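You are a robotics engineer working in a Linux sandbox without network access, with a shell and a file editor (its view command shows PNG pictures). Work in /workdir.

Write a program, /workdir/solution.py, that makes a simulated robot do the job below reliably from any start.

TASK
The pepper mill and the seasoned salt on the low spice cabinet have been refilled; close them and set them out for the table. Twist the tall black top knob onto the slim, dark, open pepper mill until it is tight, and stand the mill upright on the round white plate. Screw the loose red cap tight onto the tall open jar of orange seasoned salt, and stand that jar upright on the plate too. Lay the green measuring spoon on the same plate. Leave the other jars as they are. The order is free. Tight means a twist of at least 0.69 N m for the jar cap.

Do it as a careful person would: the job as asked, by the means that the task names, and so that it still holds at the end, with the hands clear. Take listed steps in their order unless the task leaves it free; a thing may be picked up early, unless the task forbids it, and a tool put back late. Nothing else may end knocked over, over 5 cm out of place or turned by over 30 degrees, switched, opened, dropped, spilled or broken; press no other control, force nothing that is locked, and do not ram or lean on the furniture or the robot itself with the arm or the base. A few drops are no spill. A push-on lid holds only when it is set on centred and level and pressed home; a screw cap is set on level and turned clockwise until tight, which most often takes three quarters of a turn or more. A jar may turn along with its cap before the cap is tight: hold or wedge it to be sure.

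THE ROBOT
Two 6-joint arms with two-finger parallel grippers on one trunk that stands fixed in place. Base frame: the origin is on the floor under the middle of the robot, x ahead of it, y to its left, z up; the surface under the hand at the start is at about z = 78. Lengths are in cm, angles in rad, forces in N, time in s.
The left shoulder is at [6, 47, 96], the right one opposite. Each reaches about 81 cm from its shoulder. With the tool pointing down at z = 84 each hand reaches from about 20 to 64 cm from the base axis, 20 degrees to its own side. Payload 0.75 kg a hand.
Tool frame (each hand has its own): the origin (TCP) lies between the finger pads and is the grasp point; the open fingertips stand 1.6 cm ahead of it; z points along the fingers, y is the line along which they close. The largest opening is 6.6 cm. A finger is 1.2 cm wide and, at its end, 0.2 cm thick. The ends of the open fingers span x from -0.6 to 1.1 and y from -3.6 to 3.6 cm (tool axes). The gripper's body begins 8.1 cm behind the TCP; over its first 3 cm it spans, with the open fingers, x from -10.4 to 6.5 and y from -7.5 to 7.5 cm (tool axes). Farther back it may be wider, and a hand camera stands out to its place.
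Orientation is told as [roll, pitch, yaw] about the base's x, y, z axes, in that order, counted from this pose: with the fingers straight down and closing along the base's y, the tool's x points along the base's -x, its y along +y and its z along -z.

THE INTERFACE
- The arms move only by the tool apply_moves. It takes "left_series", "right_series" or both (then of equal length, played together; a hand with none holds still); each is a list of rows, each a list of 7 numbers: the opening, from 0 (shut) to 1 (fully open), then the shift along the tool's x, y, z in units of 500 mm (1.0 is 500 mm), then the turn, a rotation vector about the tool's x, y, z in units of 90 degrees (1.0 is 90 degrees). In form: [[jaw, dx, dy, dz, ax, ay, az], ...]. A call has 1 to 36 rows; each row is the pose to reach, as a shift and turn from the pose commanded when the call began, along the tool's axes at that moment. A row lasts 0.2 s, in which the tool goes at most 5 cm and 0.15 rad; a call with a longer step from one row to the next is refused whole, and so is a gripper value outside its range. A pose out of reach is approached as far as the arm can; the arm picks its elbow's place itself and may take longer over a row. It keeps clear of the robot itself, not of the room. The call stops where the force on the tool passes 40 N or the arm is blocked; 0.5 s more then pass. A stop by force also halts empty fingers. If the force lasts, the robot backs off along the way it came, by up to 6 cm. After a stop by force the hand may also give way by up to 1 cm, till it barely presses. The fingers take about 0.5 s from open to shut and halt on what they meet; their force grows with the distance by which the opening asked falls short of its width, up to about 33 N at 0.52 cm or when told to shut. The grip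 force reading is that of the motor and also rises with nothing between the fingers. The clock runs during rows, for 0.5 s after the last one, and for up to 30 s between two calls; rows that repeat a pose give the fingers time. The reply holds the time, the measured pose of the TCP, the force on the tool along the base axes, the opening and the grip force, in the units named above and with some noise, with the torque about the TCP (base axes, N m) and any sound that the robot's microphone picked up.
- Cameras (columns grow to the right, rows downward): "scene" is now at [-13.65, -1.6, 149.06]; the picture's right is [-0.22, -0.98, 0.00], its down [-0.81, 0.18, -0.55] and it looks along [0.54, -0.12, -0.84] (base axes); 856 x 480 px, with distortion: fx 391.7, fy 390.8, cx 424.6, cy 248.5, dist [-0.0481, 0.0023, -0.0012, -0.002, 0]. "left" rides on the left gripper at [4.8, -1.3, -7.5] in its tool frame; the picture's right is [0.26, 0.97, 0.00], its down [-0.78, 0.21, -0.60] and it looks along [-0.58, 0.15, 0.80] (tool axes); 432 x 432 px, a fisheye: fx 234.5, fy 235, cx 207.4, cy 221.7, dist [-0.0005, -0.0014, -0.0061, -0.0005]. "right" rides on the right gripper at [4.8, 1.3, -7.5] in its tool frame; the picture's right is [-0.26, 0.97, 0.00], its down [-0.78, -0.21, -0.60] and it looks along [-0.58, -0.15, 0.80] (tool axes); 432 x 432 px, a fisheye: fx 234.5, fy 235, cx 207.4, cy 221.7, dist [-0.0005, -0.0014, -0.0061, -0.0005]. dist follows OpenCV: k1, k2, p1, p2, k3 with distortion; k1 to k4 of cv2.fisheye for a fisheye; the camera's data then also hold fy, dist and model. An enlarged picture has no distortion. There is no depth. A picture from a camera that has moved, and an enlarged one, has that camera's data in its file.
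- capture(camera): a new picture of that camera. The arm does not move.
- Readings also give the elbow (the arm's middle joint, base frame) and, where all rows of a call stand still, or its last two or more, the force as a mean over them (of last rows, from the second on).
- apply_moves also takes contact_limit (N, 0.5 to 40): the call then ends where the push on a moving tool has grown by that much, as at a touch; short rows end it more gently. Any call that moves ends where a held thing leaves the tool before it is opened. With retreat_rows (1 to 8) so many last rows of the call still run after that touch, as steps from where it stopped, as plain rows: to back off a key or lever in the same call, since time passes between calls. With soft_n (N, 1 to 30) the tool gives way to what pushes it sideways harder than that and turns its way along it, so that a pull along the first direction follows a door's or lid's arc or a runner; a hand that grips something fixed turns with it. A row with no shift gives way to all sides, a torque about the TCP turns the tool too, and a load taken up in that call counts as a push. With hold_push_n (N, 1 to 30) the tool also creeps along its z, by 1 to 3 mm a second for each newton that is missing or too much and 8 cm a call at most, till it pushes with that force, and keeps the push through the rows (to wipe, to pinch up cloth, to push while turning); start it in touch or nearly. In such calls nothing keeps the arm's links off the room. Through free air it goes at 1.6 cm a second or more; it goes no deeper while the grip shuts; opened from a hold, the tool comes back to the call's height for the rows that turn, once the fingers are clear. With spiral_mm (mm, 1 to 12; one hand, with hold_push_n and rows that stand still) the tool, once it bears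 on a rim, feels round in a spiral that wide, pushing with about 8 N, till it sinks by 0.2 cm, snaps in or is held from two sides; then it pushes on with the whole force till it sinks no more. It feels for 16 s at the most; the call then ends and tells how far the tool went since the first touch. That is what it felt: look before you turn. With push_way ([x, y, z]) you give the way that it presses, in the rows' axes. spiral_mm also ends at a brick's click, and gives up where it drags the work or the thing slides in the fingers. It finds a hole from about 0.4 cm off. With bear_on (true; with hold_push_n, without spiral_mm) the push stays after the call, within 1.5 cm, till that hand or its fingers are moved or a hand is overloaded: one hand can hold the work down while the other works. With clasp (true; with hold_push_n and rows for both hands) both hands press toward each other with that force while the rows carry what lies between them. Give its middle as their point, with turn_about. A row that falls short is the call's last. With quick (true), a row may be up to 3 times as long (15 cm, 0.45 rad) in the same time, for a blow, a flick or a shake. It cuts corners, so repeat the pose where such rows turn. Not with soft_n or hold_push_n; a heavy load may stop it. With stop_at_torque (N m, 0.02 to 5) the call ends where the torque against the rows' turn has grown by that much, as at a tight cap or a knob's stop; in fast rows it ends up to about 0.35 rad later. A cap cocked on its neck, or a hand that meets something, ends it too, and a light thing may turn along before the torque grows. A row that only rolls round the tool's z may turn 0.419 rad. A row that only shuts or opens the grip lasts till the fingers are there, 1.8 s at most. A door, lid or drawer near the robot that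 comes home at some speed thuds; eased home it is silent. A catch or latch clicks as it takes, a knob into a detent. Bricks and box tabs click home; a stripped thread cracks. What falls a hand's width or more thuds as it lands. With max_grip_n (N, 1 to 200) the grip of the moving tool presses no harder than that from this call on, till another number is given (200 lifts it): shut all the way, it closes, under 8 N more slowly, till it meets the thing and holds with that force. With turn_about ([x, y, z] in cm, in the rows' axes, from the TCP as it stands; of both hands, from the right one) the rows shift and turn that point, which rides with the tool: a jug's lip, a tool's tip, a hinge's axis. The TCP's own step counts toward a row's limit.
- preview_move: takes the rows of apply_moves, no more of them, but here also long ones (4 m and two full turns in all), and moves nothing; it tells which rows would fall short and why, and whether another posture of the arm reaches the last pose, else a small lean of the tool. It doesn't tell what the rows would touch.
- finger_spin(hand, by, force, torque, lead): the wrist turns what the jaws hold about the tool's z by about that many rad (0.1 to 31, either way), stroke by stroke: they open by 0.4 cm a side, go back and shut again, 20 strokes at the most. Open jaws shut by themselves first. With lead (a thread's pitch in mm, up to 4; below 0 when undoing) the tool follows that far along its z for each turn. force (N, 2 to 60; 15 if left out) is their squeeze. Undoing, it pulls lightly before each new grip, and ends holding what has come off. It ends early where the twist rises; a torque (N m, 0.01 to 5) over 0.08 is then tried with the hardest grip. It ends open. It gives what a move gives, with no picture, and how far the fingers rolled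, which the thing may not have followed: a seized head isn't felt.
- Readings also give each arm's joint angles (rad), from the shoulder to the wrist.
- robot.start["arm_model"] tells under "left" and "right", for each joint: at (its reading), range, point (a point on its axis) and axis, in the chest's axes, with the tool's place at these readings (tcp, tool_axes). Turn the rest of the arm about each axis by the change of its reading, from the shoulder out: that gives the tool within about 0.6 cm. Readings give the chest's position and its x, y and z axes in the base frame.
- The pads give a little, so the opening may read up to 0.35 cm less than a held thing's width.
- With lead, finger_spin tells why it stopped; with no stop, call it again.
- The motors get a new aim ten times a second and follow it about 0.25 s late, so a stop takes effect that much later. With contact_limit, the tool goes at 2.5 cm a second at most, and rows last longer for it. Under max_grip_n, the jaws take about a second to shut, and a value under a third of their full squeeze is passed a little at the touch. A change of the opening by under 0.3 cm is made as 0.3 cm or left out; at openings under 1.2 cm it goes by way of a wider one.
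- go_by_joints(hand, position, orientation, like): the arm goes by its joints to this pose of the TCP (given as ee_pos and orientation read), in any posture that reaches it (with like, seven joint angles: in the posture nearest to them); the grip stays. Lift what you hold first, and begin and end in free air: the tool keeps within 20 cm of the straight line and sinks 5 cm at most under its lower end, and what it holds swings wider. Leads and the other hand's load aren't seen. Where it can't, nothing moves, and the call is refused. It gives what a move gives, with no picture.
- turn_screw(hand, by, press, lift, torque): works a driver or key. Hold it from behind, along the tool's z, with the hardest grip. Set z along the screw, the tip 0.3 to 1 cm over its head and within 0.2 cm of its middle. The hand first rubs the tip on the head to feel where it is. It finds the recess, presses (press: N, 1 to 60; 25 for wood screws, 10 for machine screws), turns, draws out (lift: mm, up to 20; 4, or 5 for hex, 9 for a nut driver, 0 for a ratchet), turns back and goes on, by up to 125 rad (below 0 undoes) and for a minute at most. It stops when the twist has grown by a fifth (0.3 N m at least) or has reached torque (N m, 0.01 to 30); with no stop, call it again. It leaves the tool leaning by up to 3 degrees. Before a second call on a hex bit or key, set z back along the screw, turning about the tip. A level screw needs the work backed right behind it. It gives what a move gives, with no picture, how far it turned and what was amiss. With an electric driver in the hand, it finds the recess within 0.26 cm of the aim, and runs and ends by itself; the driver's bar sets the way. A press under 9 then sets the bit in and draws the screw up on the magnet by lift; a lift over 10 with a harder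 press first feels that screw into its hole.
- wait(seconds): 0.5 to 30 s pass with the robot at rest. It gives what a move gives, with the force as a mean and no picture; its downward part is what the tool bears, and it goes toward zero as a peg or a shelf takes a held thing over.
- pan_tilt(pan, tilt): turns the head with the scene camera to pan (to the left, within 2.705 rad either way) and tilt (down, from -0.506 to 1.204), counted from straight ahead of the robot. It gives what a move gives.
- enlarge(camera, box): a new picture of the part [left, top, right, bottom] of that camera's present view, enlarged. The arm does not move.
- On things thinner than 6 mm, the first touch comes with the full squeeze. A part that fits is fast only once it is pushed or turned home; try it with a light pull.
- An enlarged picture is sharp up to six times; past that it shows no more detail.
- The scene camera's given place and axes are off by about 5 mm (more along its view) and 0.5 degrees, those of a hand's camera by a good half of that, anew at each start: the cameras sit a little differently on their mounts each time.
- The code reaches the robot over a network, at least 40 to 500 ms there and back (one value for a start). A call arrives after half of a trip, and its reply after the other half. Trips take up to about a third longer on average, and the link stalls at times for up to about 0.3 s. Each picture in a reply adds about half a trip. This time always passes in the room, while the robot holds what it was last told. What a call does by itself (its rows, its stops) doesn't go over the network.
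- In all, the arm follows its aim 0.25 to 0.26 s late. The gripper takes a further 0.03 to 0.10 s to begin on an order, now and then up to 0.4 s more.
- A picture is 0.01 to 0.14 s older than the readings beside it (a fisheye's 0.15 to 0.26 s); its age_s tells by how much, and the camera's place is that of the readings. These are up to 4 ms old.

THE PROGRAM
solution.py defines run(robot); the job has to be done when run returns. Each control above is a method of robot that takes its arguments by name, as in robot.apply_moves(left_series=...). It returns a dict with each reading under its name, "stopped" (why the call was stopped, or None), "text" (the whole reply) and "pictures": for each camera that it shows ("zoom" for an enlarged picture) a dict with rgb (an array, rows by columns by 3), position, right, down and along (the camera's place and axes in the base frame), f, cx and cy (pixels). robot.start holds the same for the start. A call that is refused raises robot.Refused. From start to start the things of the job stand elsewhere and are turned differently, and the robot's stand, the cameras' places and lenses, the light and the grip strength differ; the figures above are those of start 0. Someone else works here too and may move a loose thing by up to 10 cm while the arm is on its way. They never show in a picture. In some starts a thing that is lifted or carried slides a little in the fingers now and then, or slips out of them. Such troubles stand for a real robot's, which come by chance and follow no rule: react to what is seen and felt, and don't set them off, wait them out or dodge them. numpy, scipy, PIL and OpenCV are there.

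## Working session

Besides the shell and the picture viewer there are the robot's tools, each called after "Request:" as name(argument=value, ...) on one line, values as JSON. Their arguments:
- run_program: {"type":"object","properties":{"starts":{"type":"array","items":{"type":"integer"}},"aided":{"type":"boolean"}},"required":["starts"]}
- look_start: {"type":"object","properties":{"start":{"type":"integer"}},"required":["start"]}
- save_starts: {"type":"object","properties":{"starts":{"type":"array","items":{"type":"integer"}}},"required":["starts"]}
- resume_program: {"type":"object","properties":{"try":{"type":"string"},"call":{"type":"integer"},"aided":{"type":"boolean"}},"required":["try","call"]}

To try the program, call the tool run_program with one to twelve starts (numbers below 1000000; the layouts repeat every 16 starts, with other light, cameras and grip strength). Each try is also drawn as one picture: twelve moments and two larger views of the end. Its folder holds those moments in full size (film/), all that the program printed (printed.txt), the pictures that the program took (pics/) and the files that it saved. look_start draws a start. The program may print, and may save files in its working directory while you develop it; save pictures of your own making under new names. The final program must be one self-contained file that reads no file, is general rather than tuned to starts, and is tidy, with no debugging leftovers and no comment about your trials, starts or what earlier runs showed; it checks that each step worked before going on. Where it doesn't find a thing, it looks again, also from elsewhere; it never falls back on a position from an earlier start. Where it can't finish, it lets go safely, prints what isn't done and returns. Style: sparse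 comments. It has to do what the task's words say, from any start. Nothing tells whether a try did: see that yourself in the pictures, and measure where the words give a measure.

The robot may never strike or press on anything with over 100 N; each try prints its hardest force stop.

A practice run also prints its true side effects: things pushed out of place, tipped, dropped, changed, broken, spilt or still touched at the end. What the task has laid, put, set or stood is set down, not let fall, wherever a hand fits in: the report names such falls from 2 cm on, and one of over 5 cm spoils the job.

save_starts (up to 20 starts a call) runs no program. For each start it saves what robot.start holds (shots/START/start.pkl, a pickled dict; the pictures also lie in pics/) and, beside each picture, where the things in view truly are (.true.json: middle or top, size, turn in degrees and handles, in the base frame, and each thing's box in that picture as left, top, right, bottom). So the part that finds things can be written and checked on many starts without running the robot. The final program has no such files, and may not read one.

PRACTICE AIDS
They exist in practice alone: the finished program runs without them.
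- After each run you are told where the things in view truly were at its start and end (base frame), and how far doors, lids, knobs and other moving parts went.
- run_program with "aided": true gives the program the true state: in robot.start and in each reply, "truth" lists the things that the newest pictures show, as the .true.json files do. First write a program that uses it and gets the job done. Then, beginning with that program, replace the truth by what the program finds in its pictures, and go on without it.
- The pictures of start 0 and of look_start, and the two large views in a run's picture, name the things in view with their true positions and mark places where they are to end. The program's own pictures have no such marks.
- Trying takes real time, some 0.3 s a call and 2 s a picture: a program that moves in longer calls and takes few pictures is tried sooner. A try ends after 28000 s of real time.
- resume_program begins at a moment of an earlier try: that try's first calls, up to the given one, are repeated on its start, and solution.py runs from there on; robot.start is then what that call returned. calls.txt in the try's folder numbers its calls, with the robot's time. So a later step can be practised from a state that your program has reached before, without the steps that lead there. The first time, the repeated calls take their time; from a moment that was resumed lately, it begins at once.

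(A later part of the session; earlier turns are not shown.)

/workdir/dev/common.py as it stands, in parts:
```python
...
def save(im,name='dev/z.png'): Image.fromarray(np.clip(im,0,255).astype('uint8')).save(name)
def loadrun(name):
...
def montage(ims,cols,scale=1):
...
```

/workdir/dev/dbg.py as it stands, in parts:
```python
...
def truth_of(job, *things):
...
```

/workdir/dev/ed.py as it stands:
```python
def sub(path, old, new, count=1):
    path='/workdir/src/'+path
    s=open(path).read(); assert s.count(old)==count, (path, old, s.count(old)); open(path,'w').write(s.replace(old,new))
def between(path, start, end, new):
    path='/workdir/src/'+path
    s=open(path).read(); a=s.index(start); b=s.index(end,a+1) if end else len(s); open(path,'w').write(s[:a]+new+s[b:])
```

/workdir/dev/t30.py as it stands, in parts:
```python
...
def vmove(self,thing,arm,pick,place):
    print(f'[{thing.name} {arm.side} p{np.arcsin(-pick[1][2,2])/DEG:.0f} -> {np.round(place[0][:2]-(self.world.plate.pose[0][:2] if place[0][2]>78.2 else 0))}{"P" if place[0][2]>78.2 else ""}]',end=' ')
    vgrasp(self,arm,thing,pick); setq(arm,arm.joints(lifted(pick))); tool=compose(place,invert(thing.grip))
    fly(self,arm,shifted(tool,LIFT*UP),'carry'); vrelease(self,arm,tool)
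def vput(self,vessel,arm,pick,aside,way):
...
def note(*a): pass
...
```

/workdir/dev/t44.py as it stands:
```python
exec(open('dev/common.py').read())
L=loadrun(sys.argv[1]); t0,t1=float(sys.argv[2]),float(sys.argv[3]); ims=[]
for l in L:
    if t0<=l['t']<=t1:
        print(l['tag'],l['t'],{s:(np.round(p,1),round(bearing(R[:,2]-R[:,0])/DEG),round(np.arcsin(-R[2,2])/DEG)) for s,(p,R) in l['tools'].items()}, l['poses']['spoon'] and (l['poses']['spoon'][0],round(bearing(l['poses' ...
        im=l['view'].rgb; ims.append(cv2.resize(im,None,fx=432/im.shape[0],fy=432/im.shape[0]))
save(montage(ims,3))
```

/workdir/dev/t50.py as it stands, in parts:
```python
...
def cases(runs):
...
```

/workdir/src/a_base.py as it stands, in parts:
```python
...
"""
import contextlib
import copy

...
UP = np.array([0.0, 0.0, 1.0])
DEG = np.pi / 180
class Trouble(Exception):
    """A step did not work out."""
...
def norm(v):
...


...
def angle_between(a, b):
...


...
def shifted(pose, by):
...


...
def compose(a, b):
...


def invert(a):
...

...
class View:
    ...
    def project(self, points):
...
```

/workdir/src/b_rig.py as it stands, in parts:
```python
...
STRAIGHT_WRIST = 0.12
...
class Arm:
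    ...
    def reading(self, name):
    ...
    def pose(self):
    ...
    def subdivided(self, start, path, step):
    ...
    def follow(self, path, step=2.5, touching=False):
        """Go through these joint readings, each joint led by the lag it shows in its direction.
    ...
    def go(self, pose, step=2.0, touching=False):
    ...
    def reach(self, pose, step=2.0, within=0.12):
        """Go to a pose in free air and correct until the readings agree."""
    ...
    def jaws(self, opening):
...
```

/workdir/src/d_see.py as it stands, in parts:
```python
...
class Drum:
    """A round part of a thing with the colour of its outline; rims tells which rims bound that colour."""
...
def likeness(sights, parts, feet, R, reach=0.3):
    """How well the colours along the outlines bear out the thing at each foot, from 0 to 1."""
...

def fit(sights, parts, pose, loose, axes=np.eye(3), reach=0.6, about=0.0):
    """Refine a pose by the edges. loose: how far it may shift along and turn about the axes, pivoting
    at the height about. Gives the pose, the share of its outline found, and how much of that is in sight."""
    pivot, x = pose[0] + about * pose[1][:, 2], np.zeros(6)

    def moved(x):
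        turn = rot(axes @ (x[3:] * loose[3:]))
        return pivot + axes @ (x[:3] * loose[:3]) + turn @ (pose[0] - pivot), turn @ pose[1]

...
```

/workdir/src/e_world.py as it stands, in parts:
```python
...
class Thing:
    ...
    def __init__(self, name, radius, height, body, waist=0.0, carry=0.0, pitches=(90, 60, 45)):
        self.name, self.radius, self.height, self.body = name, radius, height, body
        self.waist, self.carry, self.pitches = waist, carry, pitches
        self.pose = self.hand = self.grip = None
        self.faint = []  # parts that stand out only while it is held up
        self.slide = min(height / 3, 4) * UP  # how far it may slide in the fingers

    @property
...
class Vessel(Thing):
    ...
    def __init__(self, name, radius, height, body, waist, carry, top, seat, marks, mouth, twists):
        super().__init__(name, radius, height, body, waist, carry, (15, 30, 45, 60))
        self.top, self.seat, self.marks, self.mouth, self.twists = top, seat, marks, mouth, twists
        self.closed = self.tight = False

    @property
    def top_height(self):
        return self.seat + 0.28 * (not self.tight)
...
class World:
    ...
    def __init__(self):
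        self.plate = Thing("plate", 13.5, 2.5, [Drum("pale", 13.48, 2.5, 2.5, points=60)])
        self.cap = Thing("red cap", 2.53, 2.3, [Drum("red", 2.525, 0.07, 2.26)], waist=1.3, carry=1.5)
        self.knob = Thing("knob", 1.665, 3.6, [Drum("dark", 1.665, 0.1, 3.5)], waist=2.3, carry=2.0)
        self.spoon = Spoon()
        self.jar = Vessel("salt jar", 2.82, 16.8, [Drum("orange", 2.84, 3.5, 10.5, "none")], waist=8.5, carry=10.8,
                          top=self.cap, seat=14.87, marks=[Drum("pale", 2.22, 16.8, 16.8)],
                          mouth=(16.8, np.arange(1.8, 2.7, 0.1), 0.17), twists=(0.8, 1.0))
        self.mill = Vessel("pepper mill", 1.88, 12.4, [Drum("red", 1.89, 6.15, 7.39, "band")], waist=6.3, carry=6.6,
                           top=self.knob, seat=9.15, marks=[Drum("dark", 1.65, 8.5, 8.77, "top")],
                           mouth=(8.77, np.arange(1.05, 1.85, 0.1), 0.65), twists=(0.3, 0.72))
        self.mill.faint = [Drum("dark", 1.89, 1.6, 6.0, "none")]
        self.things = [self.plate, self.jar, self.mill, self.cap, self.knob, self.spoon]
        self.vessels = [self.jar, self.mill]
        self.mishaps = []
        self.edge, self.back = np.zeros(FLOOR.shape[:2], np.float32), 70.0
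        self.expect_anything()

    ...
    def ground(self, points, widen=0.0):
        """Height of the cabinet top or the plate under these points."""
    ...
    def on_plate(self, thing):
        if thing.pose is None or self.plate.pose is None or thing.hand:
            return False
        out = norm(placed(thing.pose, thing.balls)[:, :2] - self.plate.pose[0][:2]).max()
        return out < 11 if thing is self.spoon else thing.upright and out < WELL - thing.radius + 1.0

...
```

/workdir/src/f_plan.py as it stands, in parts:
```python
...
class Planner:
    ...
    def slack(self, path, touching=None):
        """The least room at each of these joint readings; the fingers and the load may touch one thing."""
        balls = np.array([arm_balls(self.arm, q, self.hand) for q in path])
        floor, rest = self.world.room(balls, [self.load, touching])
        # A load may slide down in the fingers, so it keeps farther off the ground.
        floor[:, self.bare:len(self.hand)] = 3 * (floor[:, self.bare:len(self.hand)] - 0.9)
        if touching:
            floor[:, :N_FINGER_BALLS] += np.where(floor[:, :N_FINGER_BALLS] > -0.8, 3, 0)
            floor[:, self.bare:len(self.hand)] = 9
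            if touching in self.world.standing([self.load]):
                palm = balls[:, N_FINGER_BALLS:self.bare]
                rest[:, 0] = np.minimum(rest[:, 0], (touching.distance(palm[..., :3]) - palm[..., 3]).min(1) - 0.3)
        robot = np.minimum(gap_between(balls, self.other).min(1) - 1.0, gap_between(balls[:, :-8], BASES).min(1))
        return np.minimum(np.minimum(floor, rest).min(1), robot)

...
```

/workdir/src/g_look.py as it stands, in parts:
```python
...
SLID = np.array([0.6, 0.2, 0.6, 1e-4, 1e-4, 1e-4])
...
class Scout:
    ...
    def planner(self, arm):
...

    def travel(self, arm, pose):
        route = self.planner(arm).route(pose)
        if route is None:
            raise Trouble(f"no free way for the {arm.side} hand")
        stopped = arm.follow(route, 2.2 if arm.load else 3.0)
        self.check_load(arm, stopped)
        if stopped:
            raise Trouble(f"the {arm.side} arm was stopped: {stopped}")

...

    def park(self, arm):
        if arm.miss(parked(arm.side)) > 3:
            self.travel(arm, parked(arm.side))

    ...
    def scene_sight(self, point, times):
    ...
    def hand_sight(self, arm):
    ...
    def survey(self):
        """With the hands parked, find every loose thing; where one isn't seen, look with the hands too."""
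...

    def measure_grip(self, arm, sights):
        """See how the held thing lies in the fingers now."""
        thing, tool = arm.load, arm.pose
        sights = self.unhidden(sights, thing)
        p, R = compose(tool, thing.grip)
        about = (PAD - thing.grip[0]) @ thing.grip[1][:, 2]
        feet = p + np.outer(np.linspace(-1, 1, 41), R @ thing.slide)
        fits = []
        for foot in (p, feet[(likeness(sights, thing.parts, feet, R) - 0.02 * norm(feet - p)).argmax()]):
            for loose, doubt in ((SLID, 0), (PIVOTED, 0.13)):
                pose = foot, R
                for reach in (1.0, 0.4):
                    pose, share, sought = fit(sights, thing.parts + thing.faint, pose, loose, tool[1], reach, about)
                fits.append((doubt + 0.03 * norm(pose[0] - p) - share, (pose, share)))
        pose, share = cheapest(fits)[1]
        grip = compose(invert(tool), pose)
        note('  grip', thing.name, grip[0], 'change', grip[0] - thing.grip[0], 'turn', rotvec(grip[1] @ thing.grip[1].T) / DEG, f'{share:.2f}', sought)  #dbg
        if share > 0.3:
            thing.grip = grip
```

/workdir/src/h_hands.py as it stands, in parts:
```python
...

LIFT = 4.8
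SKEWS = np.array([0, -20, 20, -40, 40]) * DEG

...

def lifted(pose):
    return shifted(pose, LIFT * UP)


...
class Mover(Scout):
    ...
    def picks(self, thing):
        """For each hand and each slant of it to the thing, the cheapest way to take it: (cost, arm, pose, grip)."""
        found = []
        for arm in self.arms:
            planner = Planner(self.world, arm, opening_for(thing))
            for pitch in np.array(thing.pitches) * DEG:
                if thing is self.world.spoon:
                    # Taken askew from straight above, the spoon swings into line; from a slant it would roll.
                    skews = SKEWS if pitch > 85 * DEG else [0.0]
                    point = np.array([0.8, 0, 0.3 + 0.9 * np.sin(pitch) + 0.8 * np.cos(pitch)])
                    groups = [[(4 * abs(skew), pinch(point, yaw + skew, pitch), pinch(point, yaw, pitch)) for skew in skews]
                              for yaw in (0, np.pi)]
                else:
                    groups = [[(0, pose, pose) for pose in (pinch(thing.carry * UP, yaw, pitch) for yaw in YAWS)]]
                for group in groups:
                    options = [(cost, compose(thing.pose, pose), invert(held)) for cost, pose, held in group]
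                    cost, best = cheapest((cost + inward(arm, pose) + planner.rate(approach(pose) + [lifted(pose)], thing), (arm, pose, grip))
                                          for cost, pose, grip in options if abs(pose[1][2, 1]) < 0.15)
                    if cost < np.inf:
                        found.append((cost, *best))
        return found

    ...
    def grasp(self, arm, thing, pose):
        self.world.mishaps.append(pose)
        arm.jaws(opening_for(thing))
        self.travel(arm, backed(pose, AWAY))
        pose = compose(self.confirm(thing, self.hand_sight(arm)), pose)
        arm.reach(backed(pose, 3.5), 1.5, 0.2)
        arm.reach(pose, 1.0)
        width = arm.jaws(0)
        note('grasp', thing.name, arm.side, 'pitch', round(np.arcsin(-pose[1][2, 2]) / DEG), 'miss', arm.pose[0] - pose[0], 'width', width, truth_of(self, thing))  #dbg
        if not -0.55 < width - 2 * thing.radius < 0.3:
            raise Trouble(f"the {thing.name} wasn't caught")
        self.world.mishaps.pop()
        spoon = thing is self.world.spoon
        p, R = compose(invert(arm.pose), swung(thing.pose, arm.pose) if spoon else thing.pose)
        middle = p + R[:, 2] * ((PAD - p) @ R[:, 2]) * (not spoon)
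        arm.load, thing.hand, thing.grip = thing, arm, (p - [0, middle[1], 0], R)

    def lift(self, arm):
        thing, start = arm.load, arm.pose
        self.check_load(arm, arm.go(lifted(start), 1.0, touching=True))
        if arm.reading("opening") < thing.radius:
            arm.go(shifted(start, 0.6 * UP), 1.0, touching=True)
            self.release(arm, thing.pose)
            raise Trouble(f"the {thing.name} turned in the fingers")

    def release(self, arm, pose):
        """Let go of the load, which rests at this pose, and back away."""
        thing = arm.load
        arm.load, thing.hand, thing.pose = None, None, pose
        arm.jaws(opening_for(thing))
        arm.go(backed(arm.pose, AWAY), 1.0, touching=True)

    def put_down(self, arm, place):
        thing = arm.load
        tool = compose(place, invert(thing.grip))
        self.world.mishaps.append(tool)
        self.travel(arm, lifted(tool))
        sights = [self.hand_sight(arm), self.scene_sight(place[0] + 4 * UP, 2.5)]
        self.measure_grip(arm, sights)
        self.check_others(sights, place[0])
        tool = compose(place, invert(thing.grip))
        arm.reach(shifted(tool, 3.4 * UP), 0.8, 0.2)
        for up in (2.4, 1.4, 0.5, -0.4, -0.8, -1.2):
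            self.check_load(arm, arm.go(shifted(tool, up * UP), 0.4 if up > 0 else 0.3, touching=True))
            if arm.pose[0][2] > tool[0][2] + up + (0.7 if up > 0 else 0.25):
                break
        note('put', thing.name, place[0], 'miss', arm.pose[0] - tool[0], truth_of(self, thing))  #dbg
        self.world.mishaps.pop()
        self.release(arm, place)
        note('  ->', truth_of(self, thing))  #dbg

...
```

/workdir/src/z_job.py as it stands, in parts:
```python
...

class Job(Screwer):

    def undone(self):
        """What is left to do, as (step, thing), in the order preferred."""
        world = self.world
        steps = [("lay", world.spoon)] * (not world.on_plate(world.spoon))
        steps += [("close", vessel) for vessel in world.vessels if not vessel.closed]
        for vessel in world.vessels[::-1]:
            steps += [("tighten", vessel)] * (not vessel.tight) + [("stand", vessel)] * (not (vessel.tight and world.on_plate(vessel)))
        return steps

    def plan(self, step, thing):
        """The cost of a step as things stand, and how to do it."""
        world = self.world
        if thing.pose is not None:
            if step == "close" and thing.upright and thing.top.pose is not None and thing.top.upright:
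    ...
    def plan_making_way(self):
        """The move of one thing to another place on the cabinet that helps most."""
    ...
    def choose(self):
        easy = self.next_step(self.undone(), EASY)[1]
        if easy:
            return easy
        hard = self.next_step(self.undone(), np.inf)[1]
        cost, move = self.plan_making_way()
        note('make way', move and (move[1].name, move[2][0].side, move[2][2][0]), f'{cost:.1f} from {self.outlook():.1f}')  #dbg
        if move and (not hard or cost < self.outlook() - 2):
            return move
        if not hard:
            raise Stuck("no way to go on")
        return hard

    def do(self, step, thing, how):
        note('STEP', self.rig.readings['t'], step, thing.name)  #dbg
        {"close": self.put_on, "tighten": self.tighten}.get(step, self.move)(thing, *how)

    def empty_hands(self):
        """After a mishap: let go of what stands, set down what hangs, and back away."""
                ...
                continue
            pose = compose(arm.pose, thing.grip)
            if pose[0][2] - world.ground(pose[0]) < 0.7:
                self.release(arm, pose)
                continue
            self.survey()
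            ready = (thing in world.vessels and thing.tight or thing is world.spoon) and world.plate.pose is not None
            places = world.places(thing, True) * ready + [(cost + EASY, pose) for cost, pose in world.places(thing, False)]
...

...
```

```bash
cd /workdir; cp -r src src_bak_022; cat > /tmp/edit1.py <<'E'
exec(open('dev/ed.py').read())
# things
sub('e_world.py', '''        self.slide = min(height / 3, 4) * UP  # how far it may slide in the fingers
''', '''        self.slide = height / 3 * UP  # how far it may slide in the fingers
        self.lift = 4.8
        self.fell = self.missed = False
''')
sub('e_world.py', '''        self.closed = self.tight = False

''', '''        self.closed = self.tight = False
        self.slide, self.lift = 6.0 * UP, 6.5

''')
sub('e_world.py', '''        if thing.pose is None or self.plate.pose is None or thing.hand:''', '''        if thing.pose is None or self.plate.pose is None or thing.hand or thing.fell:''')
sub('f_plan.py', '''        # A load may slide down in the fingers, so it keeps farther off the ground.
        floor[:, self.bare:len(self.hand)] = 3 * (floor[:, self.bare:len(self.hand)] - 0.9)
''', '''        if self.load:
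            # A load may slide down in the fingers, so it keeps farther off the ground.
            floor[:, self.bare:len(self.hand)] = 3 * (floor[:, self.bare:len(self.hand)] + 3.9 - self.load.lift)
''')
# travel
between('g_look.py', '    def travel(self', '    def park(self', '''    def way_to(self, arm, pose):
        route = self.planner(arm).route(pose)
        if route is None:
            raise Trouble(f"no free way for the {arm.side} hand")
        return route

    def pass_through(self, arm, route):
        stopped = arm.follow(route, 2.2 if arm.load else 3.0)
        self.check_load(arm, stopped)
        if stopped:
            raise Trouble(f"the {arm.side} arm was stopped: {stopped}")

    def travel(self, arm, pose):
        self.pass_through(arm, self.way_to(arm, pose))

    def check_load(self, arm, stopped=None):
        """The spoon can turn on edge between the pads, so shut fingers don't prove that it is gone."""
        thing, slipped = arm.load, "left the tool" in (stopped or "")
        if thing is None:
            return
        width = arm.jaws(0) if slipped else arm.reading("opening")
        if width < 2.0 and (slipped or thing is not self.world.spoon):
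            arm.load = thing.hand = thing.pose = None
            thing.fell = True
            raise Trouble(f"the {thing.name} slipped out of the {arm.side} hand")
        if slipped:
            raise Trouble(f"the {thing.name} slipped and was caught again")

''')
sub('g_look.py', 'np.linspace(-1, 1, 41)', 'np.linspace(-1, 1, 61)')
sub('g_look.py', '''    def measure_grip(self, arm, sights):''', '''    def load_sights(self, arm):
        return [self.hand_sight(arm), self.scene_sight(arm.pose[0] - 6 * UP, 2.5)]

    def measure_grip(self, arm, sights):''')
# hands
sub('h_hands.py', 'LIFT = 4.8\n', '')
sub('h_hands.py', '''def lifted(pose):
    return shifted(pose, LIFT * UP)''', '''def lifted(pose, thing):
    return shifted(pose, thing.lift * UP)''')
sub('h_hands.py', '[lifted(pose)]', '[lifted(pose, thing)]', 2)
sub('h_hands.py', 'lifted(start)', 'lifted(start, thing)')
sub('h_hands.py', '''        arm.reach(pose, 1.0)
        width = arm.jaws(0)
''', '''        arm.reach(pose, 1.0)
        spoon = thing is self.world.spoon
        if spoon and thing.missed:
            # Bowl down, its handle lies flat: the fingertips have to touch the ground.
            arm.go(shifted(pose, -0.7 * UP), 0.3, touching=True)
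        width = arm.jaws(0)
''')
sub('h_hands.py', '''            raise Trouble(f"the {thing.name} wasn't caught")
        self.world.mishaps.pop()
        spoon = thing is self.world.spoon
''', '''            thing.missed = True
            raise Trouble(f"the {thing.name} wasn't caught")
        self.world.mishaps.pop()
''')
sub('h_hands.py', '''        arm.load, thing.hand, thing.pose = None, None, pose
''', '''        arm.load, thing.hand, thing.pose, thing.fell = None, None, pose, False
''')
between('h_hands.py', '    def put_down(self', '        self.measure_grip(arm, sights)', '''    def make_up_for_slide(self, arm):
        """Where the load has slid down in the fingers, raise the hand by as much."""
        thing, grip = arm.load, arm.load.grip
        self.measure_grip(arm, self.load_sights(arm))
        sunk = compose(arm.pose, grip)[0][2] - compose(arm.pose, thing.grip)[0][2]
        if sunk < 0.8:
            thing.grip = grip
            return False
        note('  SLID', thing.name, round(sunk, 1), truth_of(self, thing))  #dbg
        self.check_load(arm, arm.go(shifted(arm.pose, sunk * UP), 1.0, touching=True))
        return True

    def carry(self, arm, goal):
        """Bring the load to a pose; a vessel goes in short stages, with a look at the grip before each."""
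        thing = arm.load
        if thing not in self.world.vessels:
            return self.travel(arm, compose(goal, invert(thing.grip)))
        for _ in range(5):
            path = arm.subdivided(arm.q, self.way_to(arm, compose(goal, invert(thing.grip))), 2.2)
            while not self.make_up_for_slide(arm):
                ends = [i + 1 for i in range(4, len(path) - 1) if abs(path[i][4]) > 2 * STRAIGHT_WRIST]
                if not ends:
                    return self.pass_through(arm, path)
                self.pass_through(arm, path[:ends[0]])
                path = path[ends[0]:]
        raise Trouble(f"the {thing.name} keeps sliding")

    def put_down(self, arm, place):
        thing = arm.load
        self.world.mishaps.append(compose(place, invert(thing.grip)))
        self.carry(arm, lifted(place, thing))
        sights = self.load_sights(arm)
''')
# job
between('z_job.py', '''            pose = compose(arm.pose, thing.grip)
            if pose[0][2] - world.ground''', '            self.survey()\n            ready', '''            if norm(compose(arm.pose, thing.grip)[0] - thing.pose[0]) < 1.0:
                self.release(arm, thing.pose)
                continue
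            if self.planner(arm).slack([arm.q])[0] < 0:
                with contextlib.suppress(Trouble):
                    arm.go(shifted(arm.pose, 4 * UP), 1.0, touching=True)
            self.check_load(arm)
            self.measure_grip(arm, self.load_sights(arm))
''')
sub('z_job.py', '''class Job(Screwer):

''', '''class Job(Screwer):

    def __init__(self, robot):
        super().__init__(robot)
        self.attempts = collections.Counter()
        self.detours = 0

''')
sub('z_job.py', '''        return steps

''', '''        return sorted(steps, key=lambda one: self.attempts[one[0], one[1].name] > 3)

''')
sub('z_job.py', '''        cost, move = self.plan_making_way()
''', '''        cost, move = self.plan_making_way() if self.detours < 5 else (np.inf, None)
''')
sub('z_job.py', '''        {"close": self.put_on, "tighten": self.tighten}.get(step, self.move)(thing, *how)
''', '''        self.attempts[step, thing.name] += 1
        {"close": self.put_on, "tighten": self.tighten}.get(step, self.move)(thing, *how)
        self.detours = self.detours + 1 if step == "move" else 0
''')
sub('a_base.py', 'import contextlib\n', 'import collections\nimport contextlib\n')
E
python3 /tmp/edit1.py && sed -i 's/lifted(pick)))/lifted(pick,LT(locals()))))/g; s/shifted(tool,LIFT\*UP)/lifted(tool,thing)/' dev/t30.py && sed -i '2i LT=lambda l: l.get("thing") or l["top"]' dev/t30.py && (timeout 550 python3 dev/t30.py 0 1 2 3 4 5 6 7 > /tmp/a.txt 2>&1 & timeout 550 python3 dev/t30.py 8 9 10 11 12 13 14 15 > /tmp/b.txt 2>&1; wait; cat /tmp/a.txt /tmp/b.txt | cut -c1-420)
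```

```text
0: [close salt jar left] [pepper mill right p60 -> [ 32. -14.]] [close pepper mill right] [tighten pepper mill right 300] [tighten salt jar left 300] [spoon right p90 -> [35. -5.]] [spoon left p75 -> [-1.  0.]P] [pepper mill right p60 -> [-4. -4.]P] [salt jar left p15 -> [3. 3.]P] steps 9 19s
1: [spoon right p75 -> [-0. -1.]P] [salt jar left p15 -> [32.  4.]] [close salt jar left] [tighten salt jar left 60] [salt jar right p60 -> [-3.  3.]P] [close pepper mill right] [tighten pepper mill right 300] [pepper mill right p60 -> [ 1. -5.]P] steps 8 12s
2: [spoon right p52 -> [-1. -3.]P] [salt jar left p60 -> [ 26. -11.]] [close pepper mill left] [tighten pepper mill right 300] [pepper mill left p15 -> [ 4. -3.]P] [salt jar left p15 -> [32.  4.]] [close salt jar left] [tighten salt jar left 300] [salt jar left p15 -> [-3.  3.]P] steps 9 23s
3: [close salt jar left] [close pepper mill right] [tighten pepper mill right 300] [tighten salt jar left 300] [spoon right p90 -> [ 32. -29.]] [spoon right p62 -> [-0. -1.]P] [pepper mill right p30 -> [ 3. -4.]P] [salt jar right p15 -> [-3.  3.]P] steps 8 5s
4: [close salt jar left] [close pepper mill right] [tighten pepper mill right 300] [tighten salt jar left 300] [spoon right p90 -> [ 32. -29.]] [spoon right p62 -> [-0. -1.]P] [pepper mill right p60 -> [ 1. -5.]P] [salt jar left p45 -> [-3.  3.]P] steps 8 5s
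5: [close salt jar left] [close pepper mill right] [tighten pepper mill right 300] [salt jar left p15 -> [35. 16.]] [tighten salt jar left 300] [spoon right p90 -> [ 32. -20.]] [spoon right p62 -> [-2. -3.]P] [pepper mill right p45 -> [ 4. -4.]P] [salt jar right p15 -> [-3.  3.]P] steps 9 12s
6: [salt jar left p15 -> [35. 22.]] [close salt jar left] [close pepper mill right] [tighten pepper mill right 300] [tighten salt jar left 300] [spoon right p62 -> [32.  7.]] [spoon left p75 -> [-1. -0.]P] [pepper mill left p60 -> [-3. -4.]P] [salt jar left p60 -> [3. 3.]P] steps 9 17s
7: [close salt jar left] [close pepper mill right] [tighten salt jar left 60] [spoon right p90 -> [ 32. -23.]] [spoon right p62 -> [-1. -3.]P] [salt jar left p15 -> [-3.  3.]P] [tighten pepper mill right 300] [pepper mill right p15 -> [ 4. -4.]P] steps 8 6s
8: [spoon right p62 -> [-0. -1.]P]   (slow route carry 5s 12) [close salt jar left] [close pepper mill right] [tighten pepper mill right 300] [pepper mill right p45 -> [ 4. -4.]P] [tighten salt jar left 300] [salt jar right p15 -> [-3.  3.]P] steps 7 8s
9: [spoon right p62 -> [-0. -1.]P]   (slow route carry 4s 12) [close pepper mill right] [salt jar left p15 -> [32.  4.]] [close salt jar left] [tighten salt jar left 60] [salt jar right p60 -> [-3.  3.]P] [tighten pepper mill right 300] [pepper mill right p60 -> [ 1. -5.]P] steps 8 13s
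10: [spoon right p62 -> [-0. -1.]P] [close salt jar left] [close pepper mill right] [tighten pepper mill right 300] [pepper mill right p45 -> [ 4. -4.]P] [tighten salt jar left 300] [salt jar left p60 -> [-3.  3.]P] steps 7 2s
11: [spoon right p62 -> [-0. -1.]P] [close salt jar left] [close pepper mill right] [tighten salt jar left 300] [salt jar right p45 -> [-3.  3.]P] [pepper mill right p45 -> [ 32. -23.]] [tighten pepper mill right 90] [pepper mill right p60 -> [ 1. -5.]P] steps 8 3s
12: [spoon right p75 -> [ 0. -1.]P] [close salt jar left] [close pepper mill right] [tighten pepper mill right 300] [pepper mill right p30 -> [ 5. -2.]P] [tighten salt jar left 300] [salt jar right p15 -> [-4.  2.]P] steps 7 2s
13: [close salt jar left] [close pepper mill right] [tighten pepper mill right 300] [tighten salt jar left 300] [spoon right p90 -> [ 32. -23.]] [spoon right p52 -> [-0. -1.]P] [pepper mill right p45 -> [ 4. -4.]P] [salt jar left p60 -> [-3.  3.]P] steps 8 5s
14: [spoon right p62 -> [-0. -1.]P] [close salt jar left] [close pepper mill right] [tighten pepper mill right 300] [pepper mill right p45 -> [ 4. -4.]P] [tighten salt jar left 300] [salt jar left p60 -> [-3.  3.]P] steps 7 2s
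15: [spoon right p42 -> [-2. -3.]P] [close salt jar left] [tighten salt jar left 300] [salt jar left p45 -> [-3.  3.]P] [close pepper mill left] [tighten pepper mill left 300] [pepper mill right p45 -> [ 4. -4.]P] steps 7 4s
```

```bash
cd /workdir; cat > dev/t62.py <<'E'
import os,sys; args=sys.argv[1:]; sys.argv=sys.argv[:1]
exec(open('dev/t50.py').read())
class A: pass
class J(Scout):
    def __init__(s): pass
    def unhidden(s,S,t): return S
LAST=[]
def note(*a): LAST[:]=a
runs=[os.path.basename(r) for a in args for r in sorted(glob.glob(f'runs/{a}_*'))]
n=0
for run,t,thing,tool,S in cases(runs):
    if not isinstance(thing,Vessel): continue
    arm=A(); arm.load=thing; arm.pose=tool; thing.grip=compose(invert(tool),thing.pose); old=thing.pose
    J().measure_grip(arm,S); new=compose(tool,thing.grip); n+=1
    out=[]
    for d in (1.5,3,4.5):
        thing.grip=compose(invert(tool),shifted(new,d*UP)); J().measure_grip(arm,S); out.append(compose(tool,thing.grip)[0][2]-new[0][2])
    if norm(new[0]-old[0])>0.7 or np.abs(out).max()>0.4: print(run,t,thing.name,thing.closed,new[0]-old[0],f'tilt {angle_between(new[1][:,2],old[1][:,2])/DEG:.0f}',np.array(out))
print(n)
E
timeout 550 python3 dev/t62.py 020 021
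```

```text
020_start1 265.6 salt jar False [ 0.03  0.03 -0.11] tilt 0 [0.01 3.   4.5 ]
020_start11 648.8 pepper mill True [-0.08  0.24 -0.71] tilt 0 [0. 0. 0.]
020_start2 209.4 salt jar False [-0.07  0.07 -1.3 ] tilt 0 [-0.01 -0.01 -0.  ]
020_start6 690.7 salt jar True [-0.07  0.13 -2.14] tilt 0 [ 0.  0. -0.]
021_start22 619.5 pepper mill True [-0.22  0.36 -2.2 ] tilt 0 [0. 0. 0.]
021_start25 269.4 salt jar False [ 0.07 -0.13 -0.11] tilt 0 [0.  3.  4.5]
61
```

```bash
cd /workdir; cat > dev/t63.py <<'E'
exec(open('dev/common.py').read())
ims=[]
for run,t in (('020_start1',265.6),('021_start25',269.4),('020_start2',209.4)):
    for l in loadrun(run):
        if abs(l['t']-t)<0.2:
            im=l['view'].rgb
            if l['tag']=='scene':
                c=l['view'].project(l['poses']['salt jar'][0]+8*UP).astype(int); x=int(np.clip(c[0]-240,0,im.shape[1]-480)); im=im[:,x:x+480]
            ims.append(cv2.resize(im,(432,432)))
save(montage(ims[::2]+ims[1::2],3))
E
python3 dev/t63.py
```

```text
(no output)
```

View /workdir/dev/z.png

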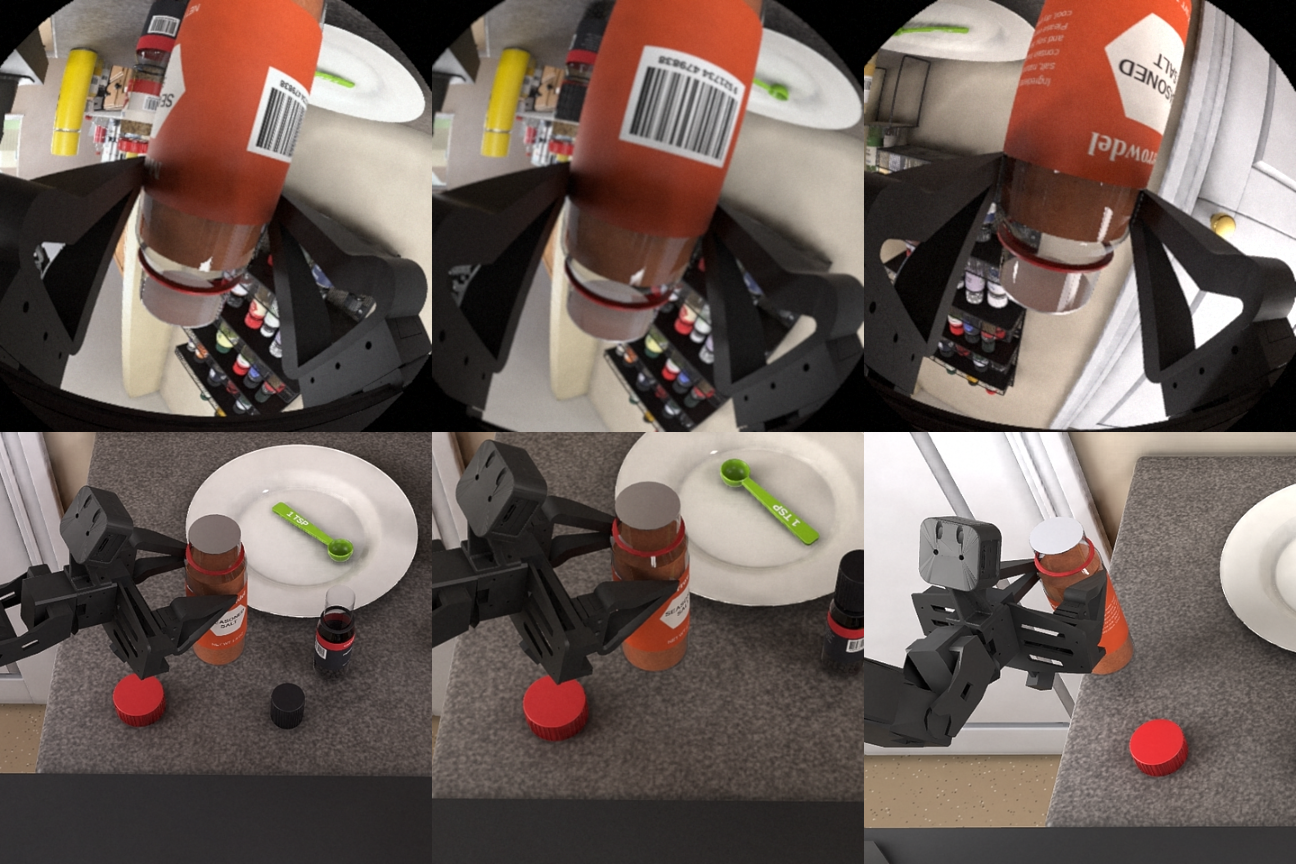

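```bash
cd /workdir; cat > dev/t64.py <<'E'
import os,sys; args=sys.argv[1:]; sys.argv=sys.argv[:1]
exec(open('dev/t50.py').read())
runs=[os.path.basename(r) for a in args for r in sorted(glob.glob(f'runs/{a}_*'))]
for run,t,thing,tool,S in cases(runs):
    if thing.name!='salt jar' or thing.closed: continue
    for s in S:
        best=max((likeness([s],[Drum('red',r,z,z+h,'band')],thing.pose[0][None],thing.pose[1],0.12)[0],r,z,h) for r in (2.4,2.5,2.6) for z in np.arange(12,16,0.05) for h in (0.2,0.3,0.4))
        print(run,t,np.array(best),end=' | ')
    print()
E
timeout 550 python3 dev/t64.py 020 021 022
```

```text
020_start1 265.6 [ 0.44  2.4  14.2   0.3 ] | 020_start1 265.6 [ 0.43  2.5  14.4   0.4 ] | 
020_start2 209.4 [ 0.45  2.5  12.65  0.3 ] | 020_start2 209.4 [ 0.48  2.4  12.95  0.4 ] | 
020_start6 166.0 [ 0.33  2.5  14.4   0.3 ] | 020_start6 166.0 [ 0.14  2.6  13.65  0.4 ] | 
021_start22 157.8 [ 0.32  2.6  14.25  0.2 ] | 021_start22 157.8 [ 0.13  2.6  13.8   0.4 ] | 
021_start25 269.4 [ 0.46  2.4  13.9   0.4 ] | 021_start25 269.4 [ 0.39  2.4  14.25  0.4 ] | 
022_start33 205.4 [ 0.43  2.4  14.    0.4 ] | 022_start33 205.4 [ 0.45  2.5  14.3   0.4 ] | 
022_start38 162.6 [ 0.46  2.4  14.15  0.3 ] | 022_start38 162.6 [ 0.43  2.4  13.8   0.4 ] | 
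```

```bash
cd /workdir; cat > /tmp/edit2.py <<'E'
exec(open('dev/ed.py').read())
sub('e_world.py', '''        self.mill.faint = [''', '''        self.jar.faint = [Drum("red", 2.5, 14.25, 14.6, "band", points=40)]
        self.mill.faint = [''')
sub('g_look.py', '''np.linspace(-1, 1, 61), R @ thing.slide)
        fits = []
        for foot in (p, feet[(likeness(sights, thing.parts, feet, R) - 0.02 * norm(feet - p)).argmax()]):''', '''np.linspace(-1, 1, 121), R @ thing.slide)
        parts, fits = thing.parts + thing.faint, []
        for foot in (p, feet[(likeness(sights, parts, feet, R, 0.2) - 0.01 * norm(feet - p)).argmax()]):''')
sub('g_look.py', 'fit(sights, thing.parts + thing.faint, pose', 'fit(sights, parts, pose')
sub('g_look.py', 'doubt + 0.03 * norm(pose[0] - p)', 'doubt + 0.02 * norm(pose[0] - p)')
E
python3 /tmp/edit2.py; timeout 550 python3 dev/t62.py 020 021 022
```

```text
020_start11 648.8 pepper mill True [-0.08  0.24 -0.71] tilt 0 [0. 0. 0.]
020_start2 209.4 salt jar False [ 0.24  0.2  -1.5 ] tilt 0 [ 0.01  0.01 -0.  ]
020_start6 690.7 salt jar True [-0.06  0.12 -2.12] tilt 0 [ 0. -0.  0.]
021_start22 619.5 pepper mill True [-0.22  0.36 -2.2 ] tilt 0 [-0.  0.  0.]
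022_start32 819.7 pepper mill True [ 0.02 -0.01 -1.3 ] tilt 0 [ 0. -0.  0.]
022_start32 879.5 salt jar True [-2.88  2.84 -3.37] tilt 17 [-0. -0. -0.]
022_start35 630.9 pepper mill True [ 0.56 -0.17 -0.39] tilt 0 [-0.  0. -0.]
022_start39 538.2 pepper mill True [ 0.1  -0.07 -2.6 ] tilt 0 [ 0. -0.  0.]
022_start42 479.1 pepper mill True [ 0.53 -0.01 -0.62] tilt 0 [-0.  0.  0.]
022_start47 981.9 pepper mill True [ 0. -0.  0.] tilt 0 [1.5 3.  4.5]
022_start47 1033.0 pepper mill True [ 0. -0.  0.] tilt 0 [ 1.5   3.   -0.07]
022_start47 1168.3 pepper mill True [0. 0. 0.] tilt 0 [1.5 3.  4.5]
022_start47 1443.8 pepper mill True [0.13 0.04 0.11] tilt 0 [1.5 3.  4.5]
022_start47 1855.6 pepper mill True [ 0. -0.  0.] tilt 0 [1.5 3.  4.5]
89
```

```bash
cd /workdir; grep -n "STEP\|TROUBLE\|FORCED\|^put\|^grasp" runs/022_start47/notes.txt | cut -c1-190 | sed -n 12,50p
```

```text
76:STEP 518.6 close pepper mill
80:TROUBLE 541.4 the knob isn't where it was
108:STEP 663.9 close pepper mill
112:TROUBLE 676.4 the knob isn't where it was
139:STEP 810.3 close pepper mill
143:TROUBLE 823.2 the knob isn't where it was
172:STEP 949.9 move pepper mill
176:grasp pepper mill left pitch 15 miss [ 0.03 -0.08  0.04] width 3.55 pepper mill [38.6, 7.6, 84.2] yaw -20 tilt 0
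179:TROUBLE 981.9 the knob has moved
196:put pepper mill [32.  1. 78.] miss [ 0.09 -0.16  0.09] pepper mill [31.7, 0.4, 84.2] yaw -35 tilt 1
225:STEP 1143.5 move pepper mill
226:grasp pepper mill right pitch 15 miss [-0.01  0.1   0.  ] width 3.58 pepper mill [31.8, 0.3, 84.2] yaw -35 tilt 0
230:put pepper mill [32.  1. 78.] miss [ 0.11  0.08 -0.67] pepper mill [31.7, 0.5, 84.2] yaw -35 tilt 1
259:STEP 1279.5 move pepper mill
261:grasp pepper mill left pitch 15 miss [ 0.05  0.05 -0.04] width 3.55 pepper mill [31.9, 0.6, 84.2] yaw -36 tilt 0
265:put pepper mill [32.  1. 78.] miss [-0.03 -0.11 -0.07] pepper mill [31.6, 0.3, 84.2] yaw -36 tilt 1
294:STEP 1418.7 move pepper mill
296:grasp pepper mill left pitch 15 miss [ 0.11 -0.04 -0.01] width 3.55 pepper mill [31.7, 0.2, 84.2] yaw -36 tilt 0
299:put pepper mill [32.  1. 78.] miss [ 0.13 -0.11  0.02] pepper mill [31.7, 0.4, 84.2] yaw -36 tilt 1
328:STEP 1555.9 move pepper mill
330:grasp pepper mill left pitch 15 miss [-0.04  0.03 -0.14] width 3.55 pepper mill [31.7, 0.3, 84.2] yaw -36 tilt 0
333:put pepper mill [32.  1. 78.] miss [ 0.21 -0.07  0.04] pepper mill [31.9, 0.5, 84.2] yaw -36 tilt 1
363:STEP 1691.6 move pepper mill
365:grasp pepper mill left pitch 15 miss [-0.04 -0.16 -0.06] width 3.55 pepper mill [31.8, 0.3, 84.2] yaw -36 tilt 0
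368:put pepper mill [32.  1. 78.] miss [ 0.15 -0.11  0.08] pepper mill [31.8, 0.4, 84.2] yaw -36 tilt 1
397:STEP 1828.1 move pepper mill
399:grasp pepper mill left pitch 15 miss [ 0.03 -0.08  0.13] width 3.55 pepper mill [31.9, 0.3, 84.3] yaw -36 tilt 0
402:put pepper mill [32.  1. 78.] miss [ 0.09 -0.13  0.05] pepper mill [31.8, 0.4, 84.2] yaw -36 tilt 1
431:STEP 1966.2 close pepper mill
432:grasp knob right pitch 90 miss [-0.06  0.14  0.13] width 3.2 knob [41.0, -2.4, 79.8] yaw -91 tilt 0
468:STEP 2116.8 tighten pepper mill
470:grasp pepper mill right pitch 10 miss [-0.04  0.11  0.14] width 3.49 pepper mill [31.8, 0.1, 84.3] yaw -35 tilt 0
499:STEP 2303.7 stand pepper mill
501:grasp pepper mill left pitch 15 miss [ 0.14 -0.05 -0.1 ] width 3.55 pepper mill [32.2, 0.3, 84.2] yaw -35 tilt 0
503:put pepper mill [59.7  -2.86 78.57] miss [ 0.03 -0.09 -0.24] pepper mill [59.4, -3.9, 84.8] yaw -20 tilt 1
531:TROUBLE 2441.3 no way to go on
558:TROUBLE 2530.0 no way to go on
```

```bash
cd /workdir; cat runs/022_start47/printed.txt | head -3; sed -n '1,24p;52,112p' runs/022_start47/notes.txt | cut -c1-150
```

```text
forced drop salt jar 3.0
the salt jar slipped out of the left hand
the knob isn't where it was
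calibration [3.8  3.58 3.03 2.93 2.69 2.84 3.16 3.18 3.92 3.54 6.2  4.63 3.   3.88]
  search plate [56.24  0.92 78.  ] [ 0. -0.  1.] 0.77 0.86 54 True
  search salt jar [32.05  8.79 78.  ] [ 0. -0.  1.] 0.65 0.74 52 True
  search pepper mill [28.76 15.89 78.  ] [ 0. -0.  1.] 0.21 0.20 36 True
  search red cap [33.09 17.58 78.  ] [0. 0. 1.] 0.75 0.83 30 True
  search knob [32.29  2.59 78.  ] [-0.  0.  1.] 0.64 0.76 36 True
  search spoon [ 32.42 -20.26  78.  ] [-0.  0.  1.] 0.61 0.75 48 True
  search pepper mill [ 46.76 -32.36  78.  ] [-0. -0.  1.] 0.19 0.12 36 True
  search pepper mill [39.61 21.44 79.85] [-0.87 -0.5  -0.  ] 0.25 0.38 16 False
  search pepper mill [40.62 15.14 79.49] [-0.96  0.29  0.  ] 0.33 0.23 25 False
  search pepper mill [ 46.92 -32.28  78.  ] [-0.  0.  1.] 0.17 0.11 56 True
  search pepper mill [39.61 21.44 79.85] [-0.87 -0.5  -0.  ] 0.25 0.38 16 False
  search pepper mill [40.62 15.14 79.49] [-0.96  0.29  0.  ] 0.33 0.23 25 False
  search pepper mill [38.81  8.31 78.  ] [-0. -0.  1.] 0.28 0.45 42 True
STEP 143.3 lay spoon
  refit spoon [ 32.37 -19.85  78.  ] moved [-0.05  0.42  0.  ] 0.32 48
grasp spoon right pitch 42 miss [ 0.04 -0.07  0.1 ] width 1.02 spoon [31.7, -20.9, 78.4] yaw -100 tilt 6
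  grip spoon [ 1.88 -0.    1.24] change [-0.03 -0.    0.12] turn [ 0. -0.  0.] 0.72 55
  refit pepper mill [38.77  8.27 78.  ] moved [-0.04 -0.04  0.  ] 0.38 11
  search pepper mill [ 46.23 -34.41  78.  ] [0. 0. 1.] 0.16 0.17 24 True
put spoon [54.62 -1.73 79.21] miss [ 0.15  0.03 -0.06] spoon [54.4, -2.6, 79.4] yaw 43 tilt 0
  -> spoon [54.4, -2.6, 79.4] yaw 43 tilt 0
  refit pepper mill [39.09  8.74 78.  ] moved [0.28 0.43 0.  ] 0.21 9
  search pepper mill [28.74 15.88 78.  ] [0. 0. 1.] 0.21 0.22 36 True
  search salt jar [ 46.04 -35.14  78.  ] [-0. -0.  1.] 0.16 0.22 50 True
  search salt jar [ 49.67 -31.3   80.8 ] [-0.16 -0.99  0.  ] 0.18 0.21 48 True
  search salt jar [ 47.53 -45.5   80.78] [ 0.14  0.99 -0.  ] 0.18 0.15 50 True
  search salt jar [ 46.04 -35.14  78.  ] [-0. -0.  1.] 0.14 0.17 65 True
  search salt jar [ 49.67 -31.3   80.8 ] [-0.16 -0.99  0.  ] 0.17 0.20 51 True
  search salt jar [ 49.77 -31.38  80.86] [-0.19 -0.98  0.  ] 0.19 0.20 50 True
  search salt jar [ 46.04 -35.14  78.  ] [-0. -0.  1.] 0.14 0.17 65 True
  search salt jar [ 49.67 -31.3   80.8 ] [-0.16 -0.99  0.  ] 0.17 0.20 51 True
  search salt jar [ 49.77 -31.38  80.86] [-0.19 -0.98  0.  ] 0.19 0.20 50 True
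  search salt jar [48.05 18.42 78.  ] [-0. -0.  1.] 0.14 0.14 152 True
  search salt jar [31.36 22.42 81.01] [-0.93 -0.37  0.  ] 0.16 0.17 71 True
  search salt jar [33.6   7.84 80.82] [-0.96  0.29  0.  ] 0.13 0.12 97 True
  search salt jar [48.05 18.42 78.  ] [-0. -0.  1.] 0.14 0.14 152 True
  search salt jar [31.36 22.42 81.01] [-0.93 -0.37  0.  ] 0.16 0.17 71 True
  search salt jar [15.71 16.32 81.05] [ 0.93  0.35 -0.  ] 0.11 0.13 106 True
  search salt jar [ 47.26 -35.96  78.  ] [0. 0. 1.] 0.12 0.15 161 True
  search salt jar [31.36 22.42 81.01] [-0.93 -0.37  0.  ] 0.15 0.15 80 True
  search salt jar [31.68 22.63 80.92] [-0.93 -0.38  0.  ] 0.15 0.15 83 True
  search salt jar [55.36 24.12 78.  ] [0. 0. 1.] 0.06 0.10 179 True
  search salt jar [31.36 22.42 81.01] [-0.93 -0.37  0.  ] 0.11 0.11 110 True
  search salt jar [33.6   7.85 80.75] [-0.96  0.29  0.  ] 0.10 0.08 177 True
  search salt jar [27.2  11.09 78.  ] [0. 0. 1.] 0.05 0.05 204 True
  search salt jar [31.36 22.42 81.01] [-0.93 -0.37  0.  ] 0.10 0.10 127 True
  search salt jar [33.6   7.85 80.75] [-0.96  0.29  0.  ] 0.09 0.07 209 True
STEP 518.6 close pepper mill
  refit knob [32.29  2.59 78.  ] moved [0. 0. 0.] 0.00 33
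  refit knob [32.29  2.59 78.  ] moved [0. 0. 0.] 0.00 64
  search knob [38.08  3.12 78.  ] [0. 0. 1.] 0.23 0.28 38 True
TROUBLE 541.4 the knob isn't where it was
  search salt jar [ 46.04 -35.14  78.  ] [0. 0. 1.] 0.16 0.24 50 True
  refit knob [33.49  2.14 78.  ] moved [ 1.2  -0.45  0.  ] 0.22 36
  search knob [36.4   1.72 78.  ] [ 0. -0.  1.] 0.75 0.85 36 True
  search salt jar [ 46.04 -35.14  78.  ] [-0. -0.  1.] 0.16 0.25 50 True
  search salt jar [ 49.61 -31.29  80.78] [-0.15 -0.99  0.  ] 0.17 0.19 48 True
  search salt jar [ 47.48 -44.62  80.78] [ 0.17  0.99 -0.  ] 0.17 0.17 49 True
  search salt jar [ 46.04 -35.14  78.  ] [-0. -0.  1.] 0.15 0.23 55 True
  search salt jar [ 49.53 -31.68  80.76] [-0.14 -0.99  0.  ] 0.17 0.19 48 True
  search salt jar [ 49.71 -31.37  80.84] [-0.18 -0.98  0.  ] 0.18 0.20 49 True
  search salt jar [ 46.04 -35.14  78.  ] [-0. -0.  1.] 0.15 0.23 55 True
  search salt jar [ 49.53 -31.68  80.76] [-0.14 -0.99  0.  ] 0.17 0.19 48 True
  search salt jar [ 49.71 -31.37  80.84] [-0.18 -0.98  0.  ] 0.18 0.20 49 True
  search salt jar [ 47.31 -36.    78.  ] [ 0. -0.  1.] 0.21 0.16 105 True
  search salt jar [51.89 34.52 81.25] [ 0.37 -0.93 -0.  ] 0.12 0.13 144 True
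  search salt jar [26.47 12.38 80.89] [ 0.94 -0.34  0.  ] 0.09 0.10 117 False
  search salt jar [30.88 17.55 78.  ] [ 0. -0.  1.] 0.11 0.12 115 True
  search salt jar [51.89 34.52 81.25] [ 0.37 -0.93 -0.  ] 0.12 0.13 144 True
  search salt jar [57.94 20.79 81.09] [-0.42  0.91  0.  ] 0.12 0.13 126 True
  search salt jar [ 47.31 -36.    78.  ] [ 0. -0.  1.] 0.17 0.11 155 True
  search salt jar [ 49.77 -30.98  80.82] [-0.17 -0.99  0.  ] 0.08 0.09 146 True
  search salt jar [ 50.35 -45.81  80.35] [-0.31  0.95 -0.  ] 0.11 0.10 165 True
  search salt jar [34.92 11.28 78.  ] [ 0. -0.  1.] 0.06 0.05 193 True
  search salt jar [22.46 11.76 80.86] [ 0.99 -0.12 -0.  ] 0.10 0.10 196 False
  search salt jar [22.99 11.83 80.84] [ 0.99 -0.13  0.  ] 0.10 0.10 198 False
  search salt jar [34.92 11.28 78.  ] [ 0. -0.  1.] 0.05 0.04 200 True
  search salt jar [22.46 11.76 80.86] [ 0.99 -0.12 -0.  ] 0.10 0.09 212 False
  search salt jar [22.99 11.83 80.84] [ 0.99 -0.13  0.  ] 0.09 0.10 214 False
STEP 663.9 close pepper mill
  refit knob [36.14  1.65 78.  ] moved [-0.26 -0.07  0.  ] 0.11 23
  refit knob [37.1   1.42 78.  ] moved [ 0.7 -0.3  0. ] 0.06 72
  search knob [38.69  6.55 78.  ] [0. 0. 1.] 0.31 0.37 38 False
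TROUBLE 676.4 the knob isn't where it was
```

```bash
cd /workdir; python3 dev/t44.py 022_start47 470 545 | cut -c1-40; python3 -c "
from PIL import Image
im=Image.open('dev/z.png'); print(im.size); im.resize((im.width*2//3,im.height*2//3)).save('dev/z.png')"
```

```text
left 484.2 {'left': (array([ 33. ,  14. 
right 512.2 {'left': (array([ 19.9,  34.
left 541.4 {'left': (array([32. ,  2.3, 
scene 541.4 {'left': (array([32. ,  2.3,
(2316, 864)
```

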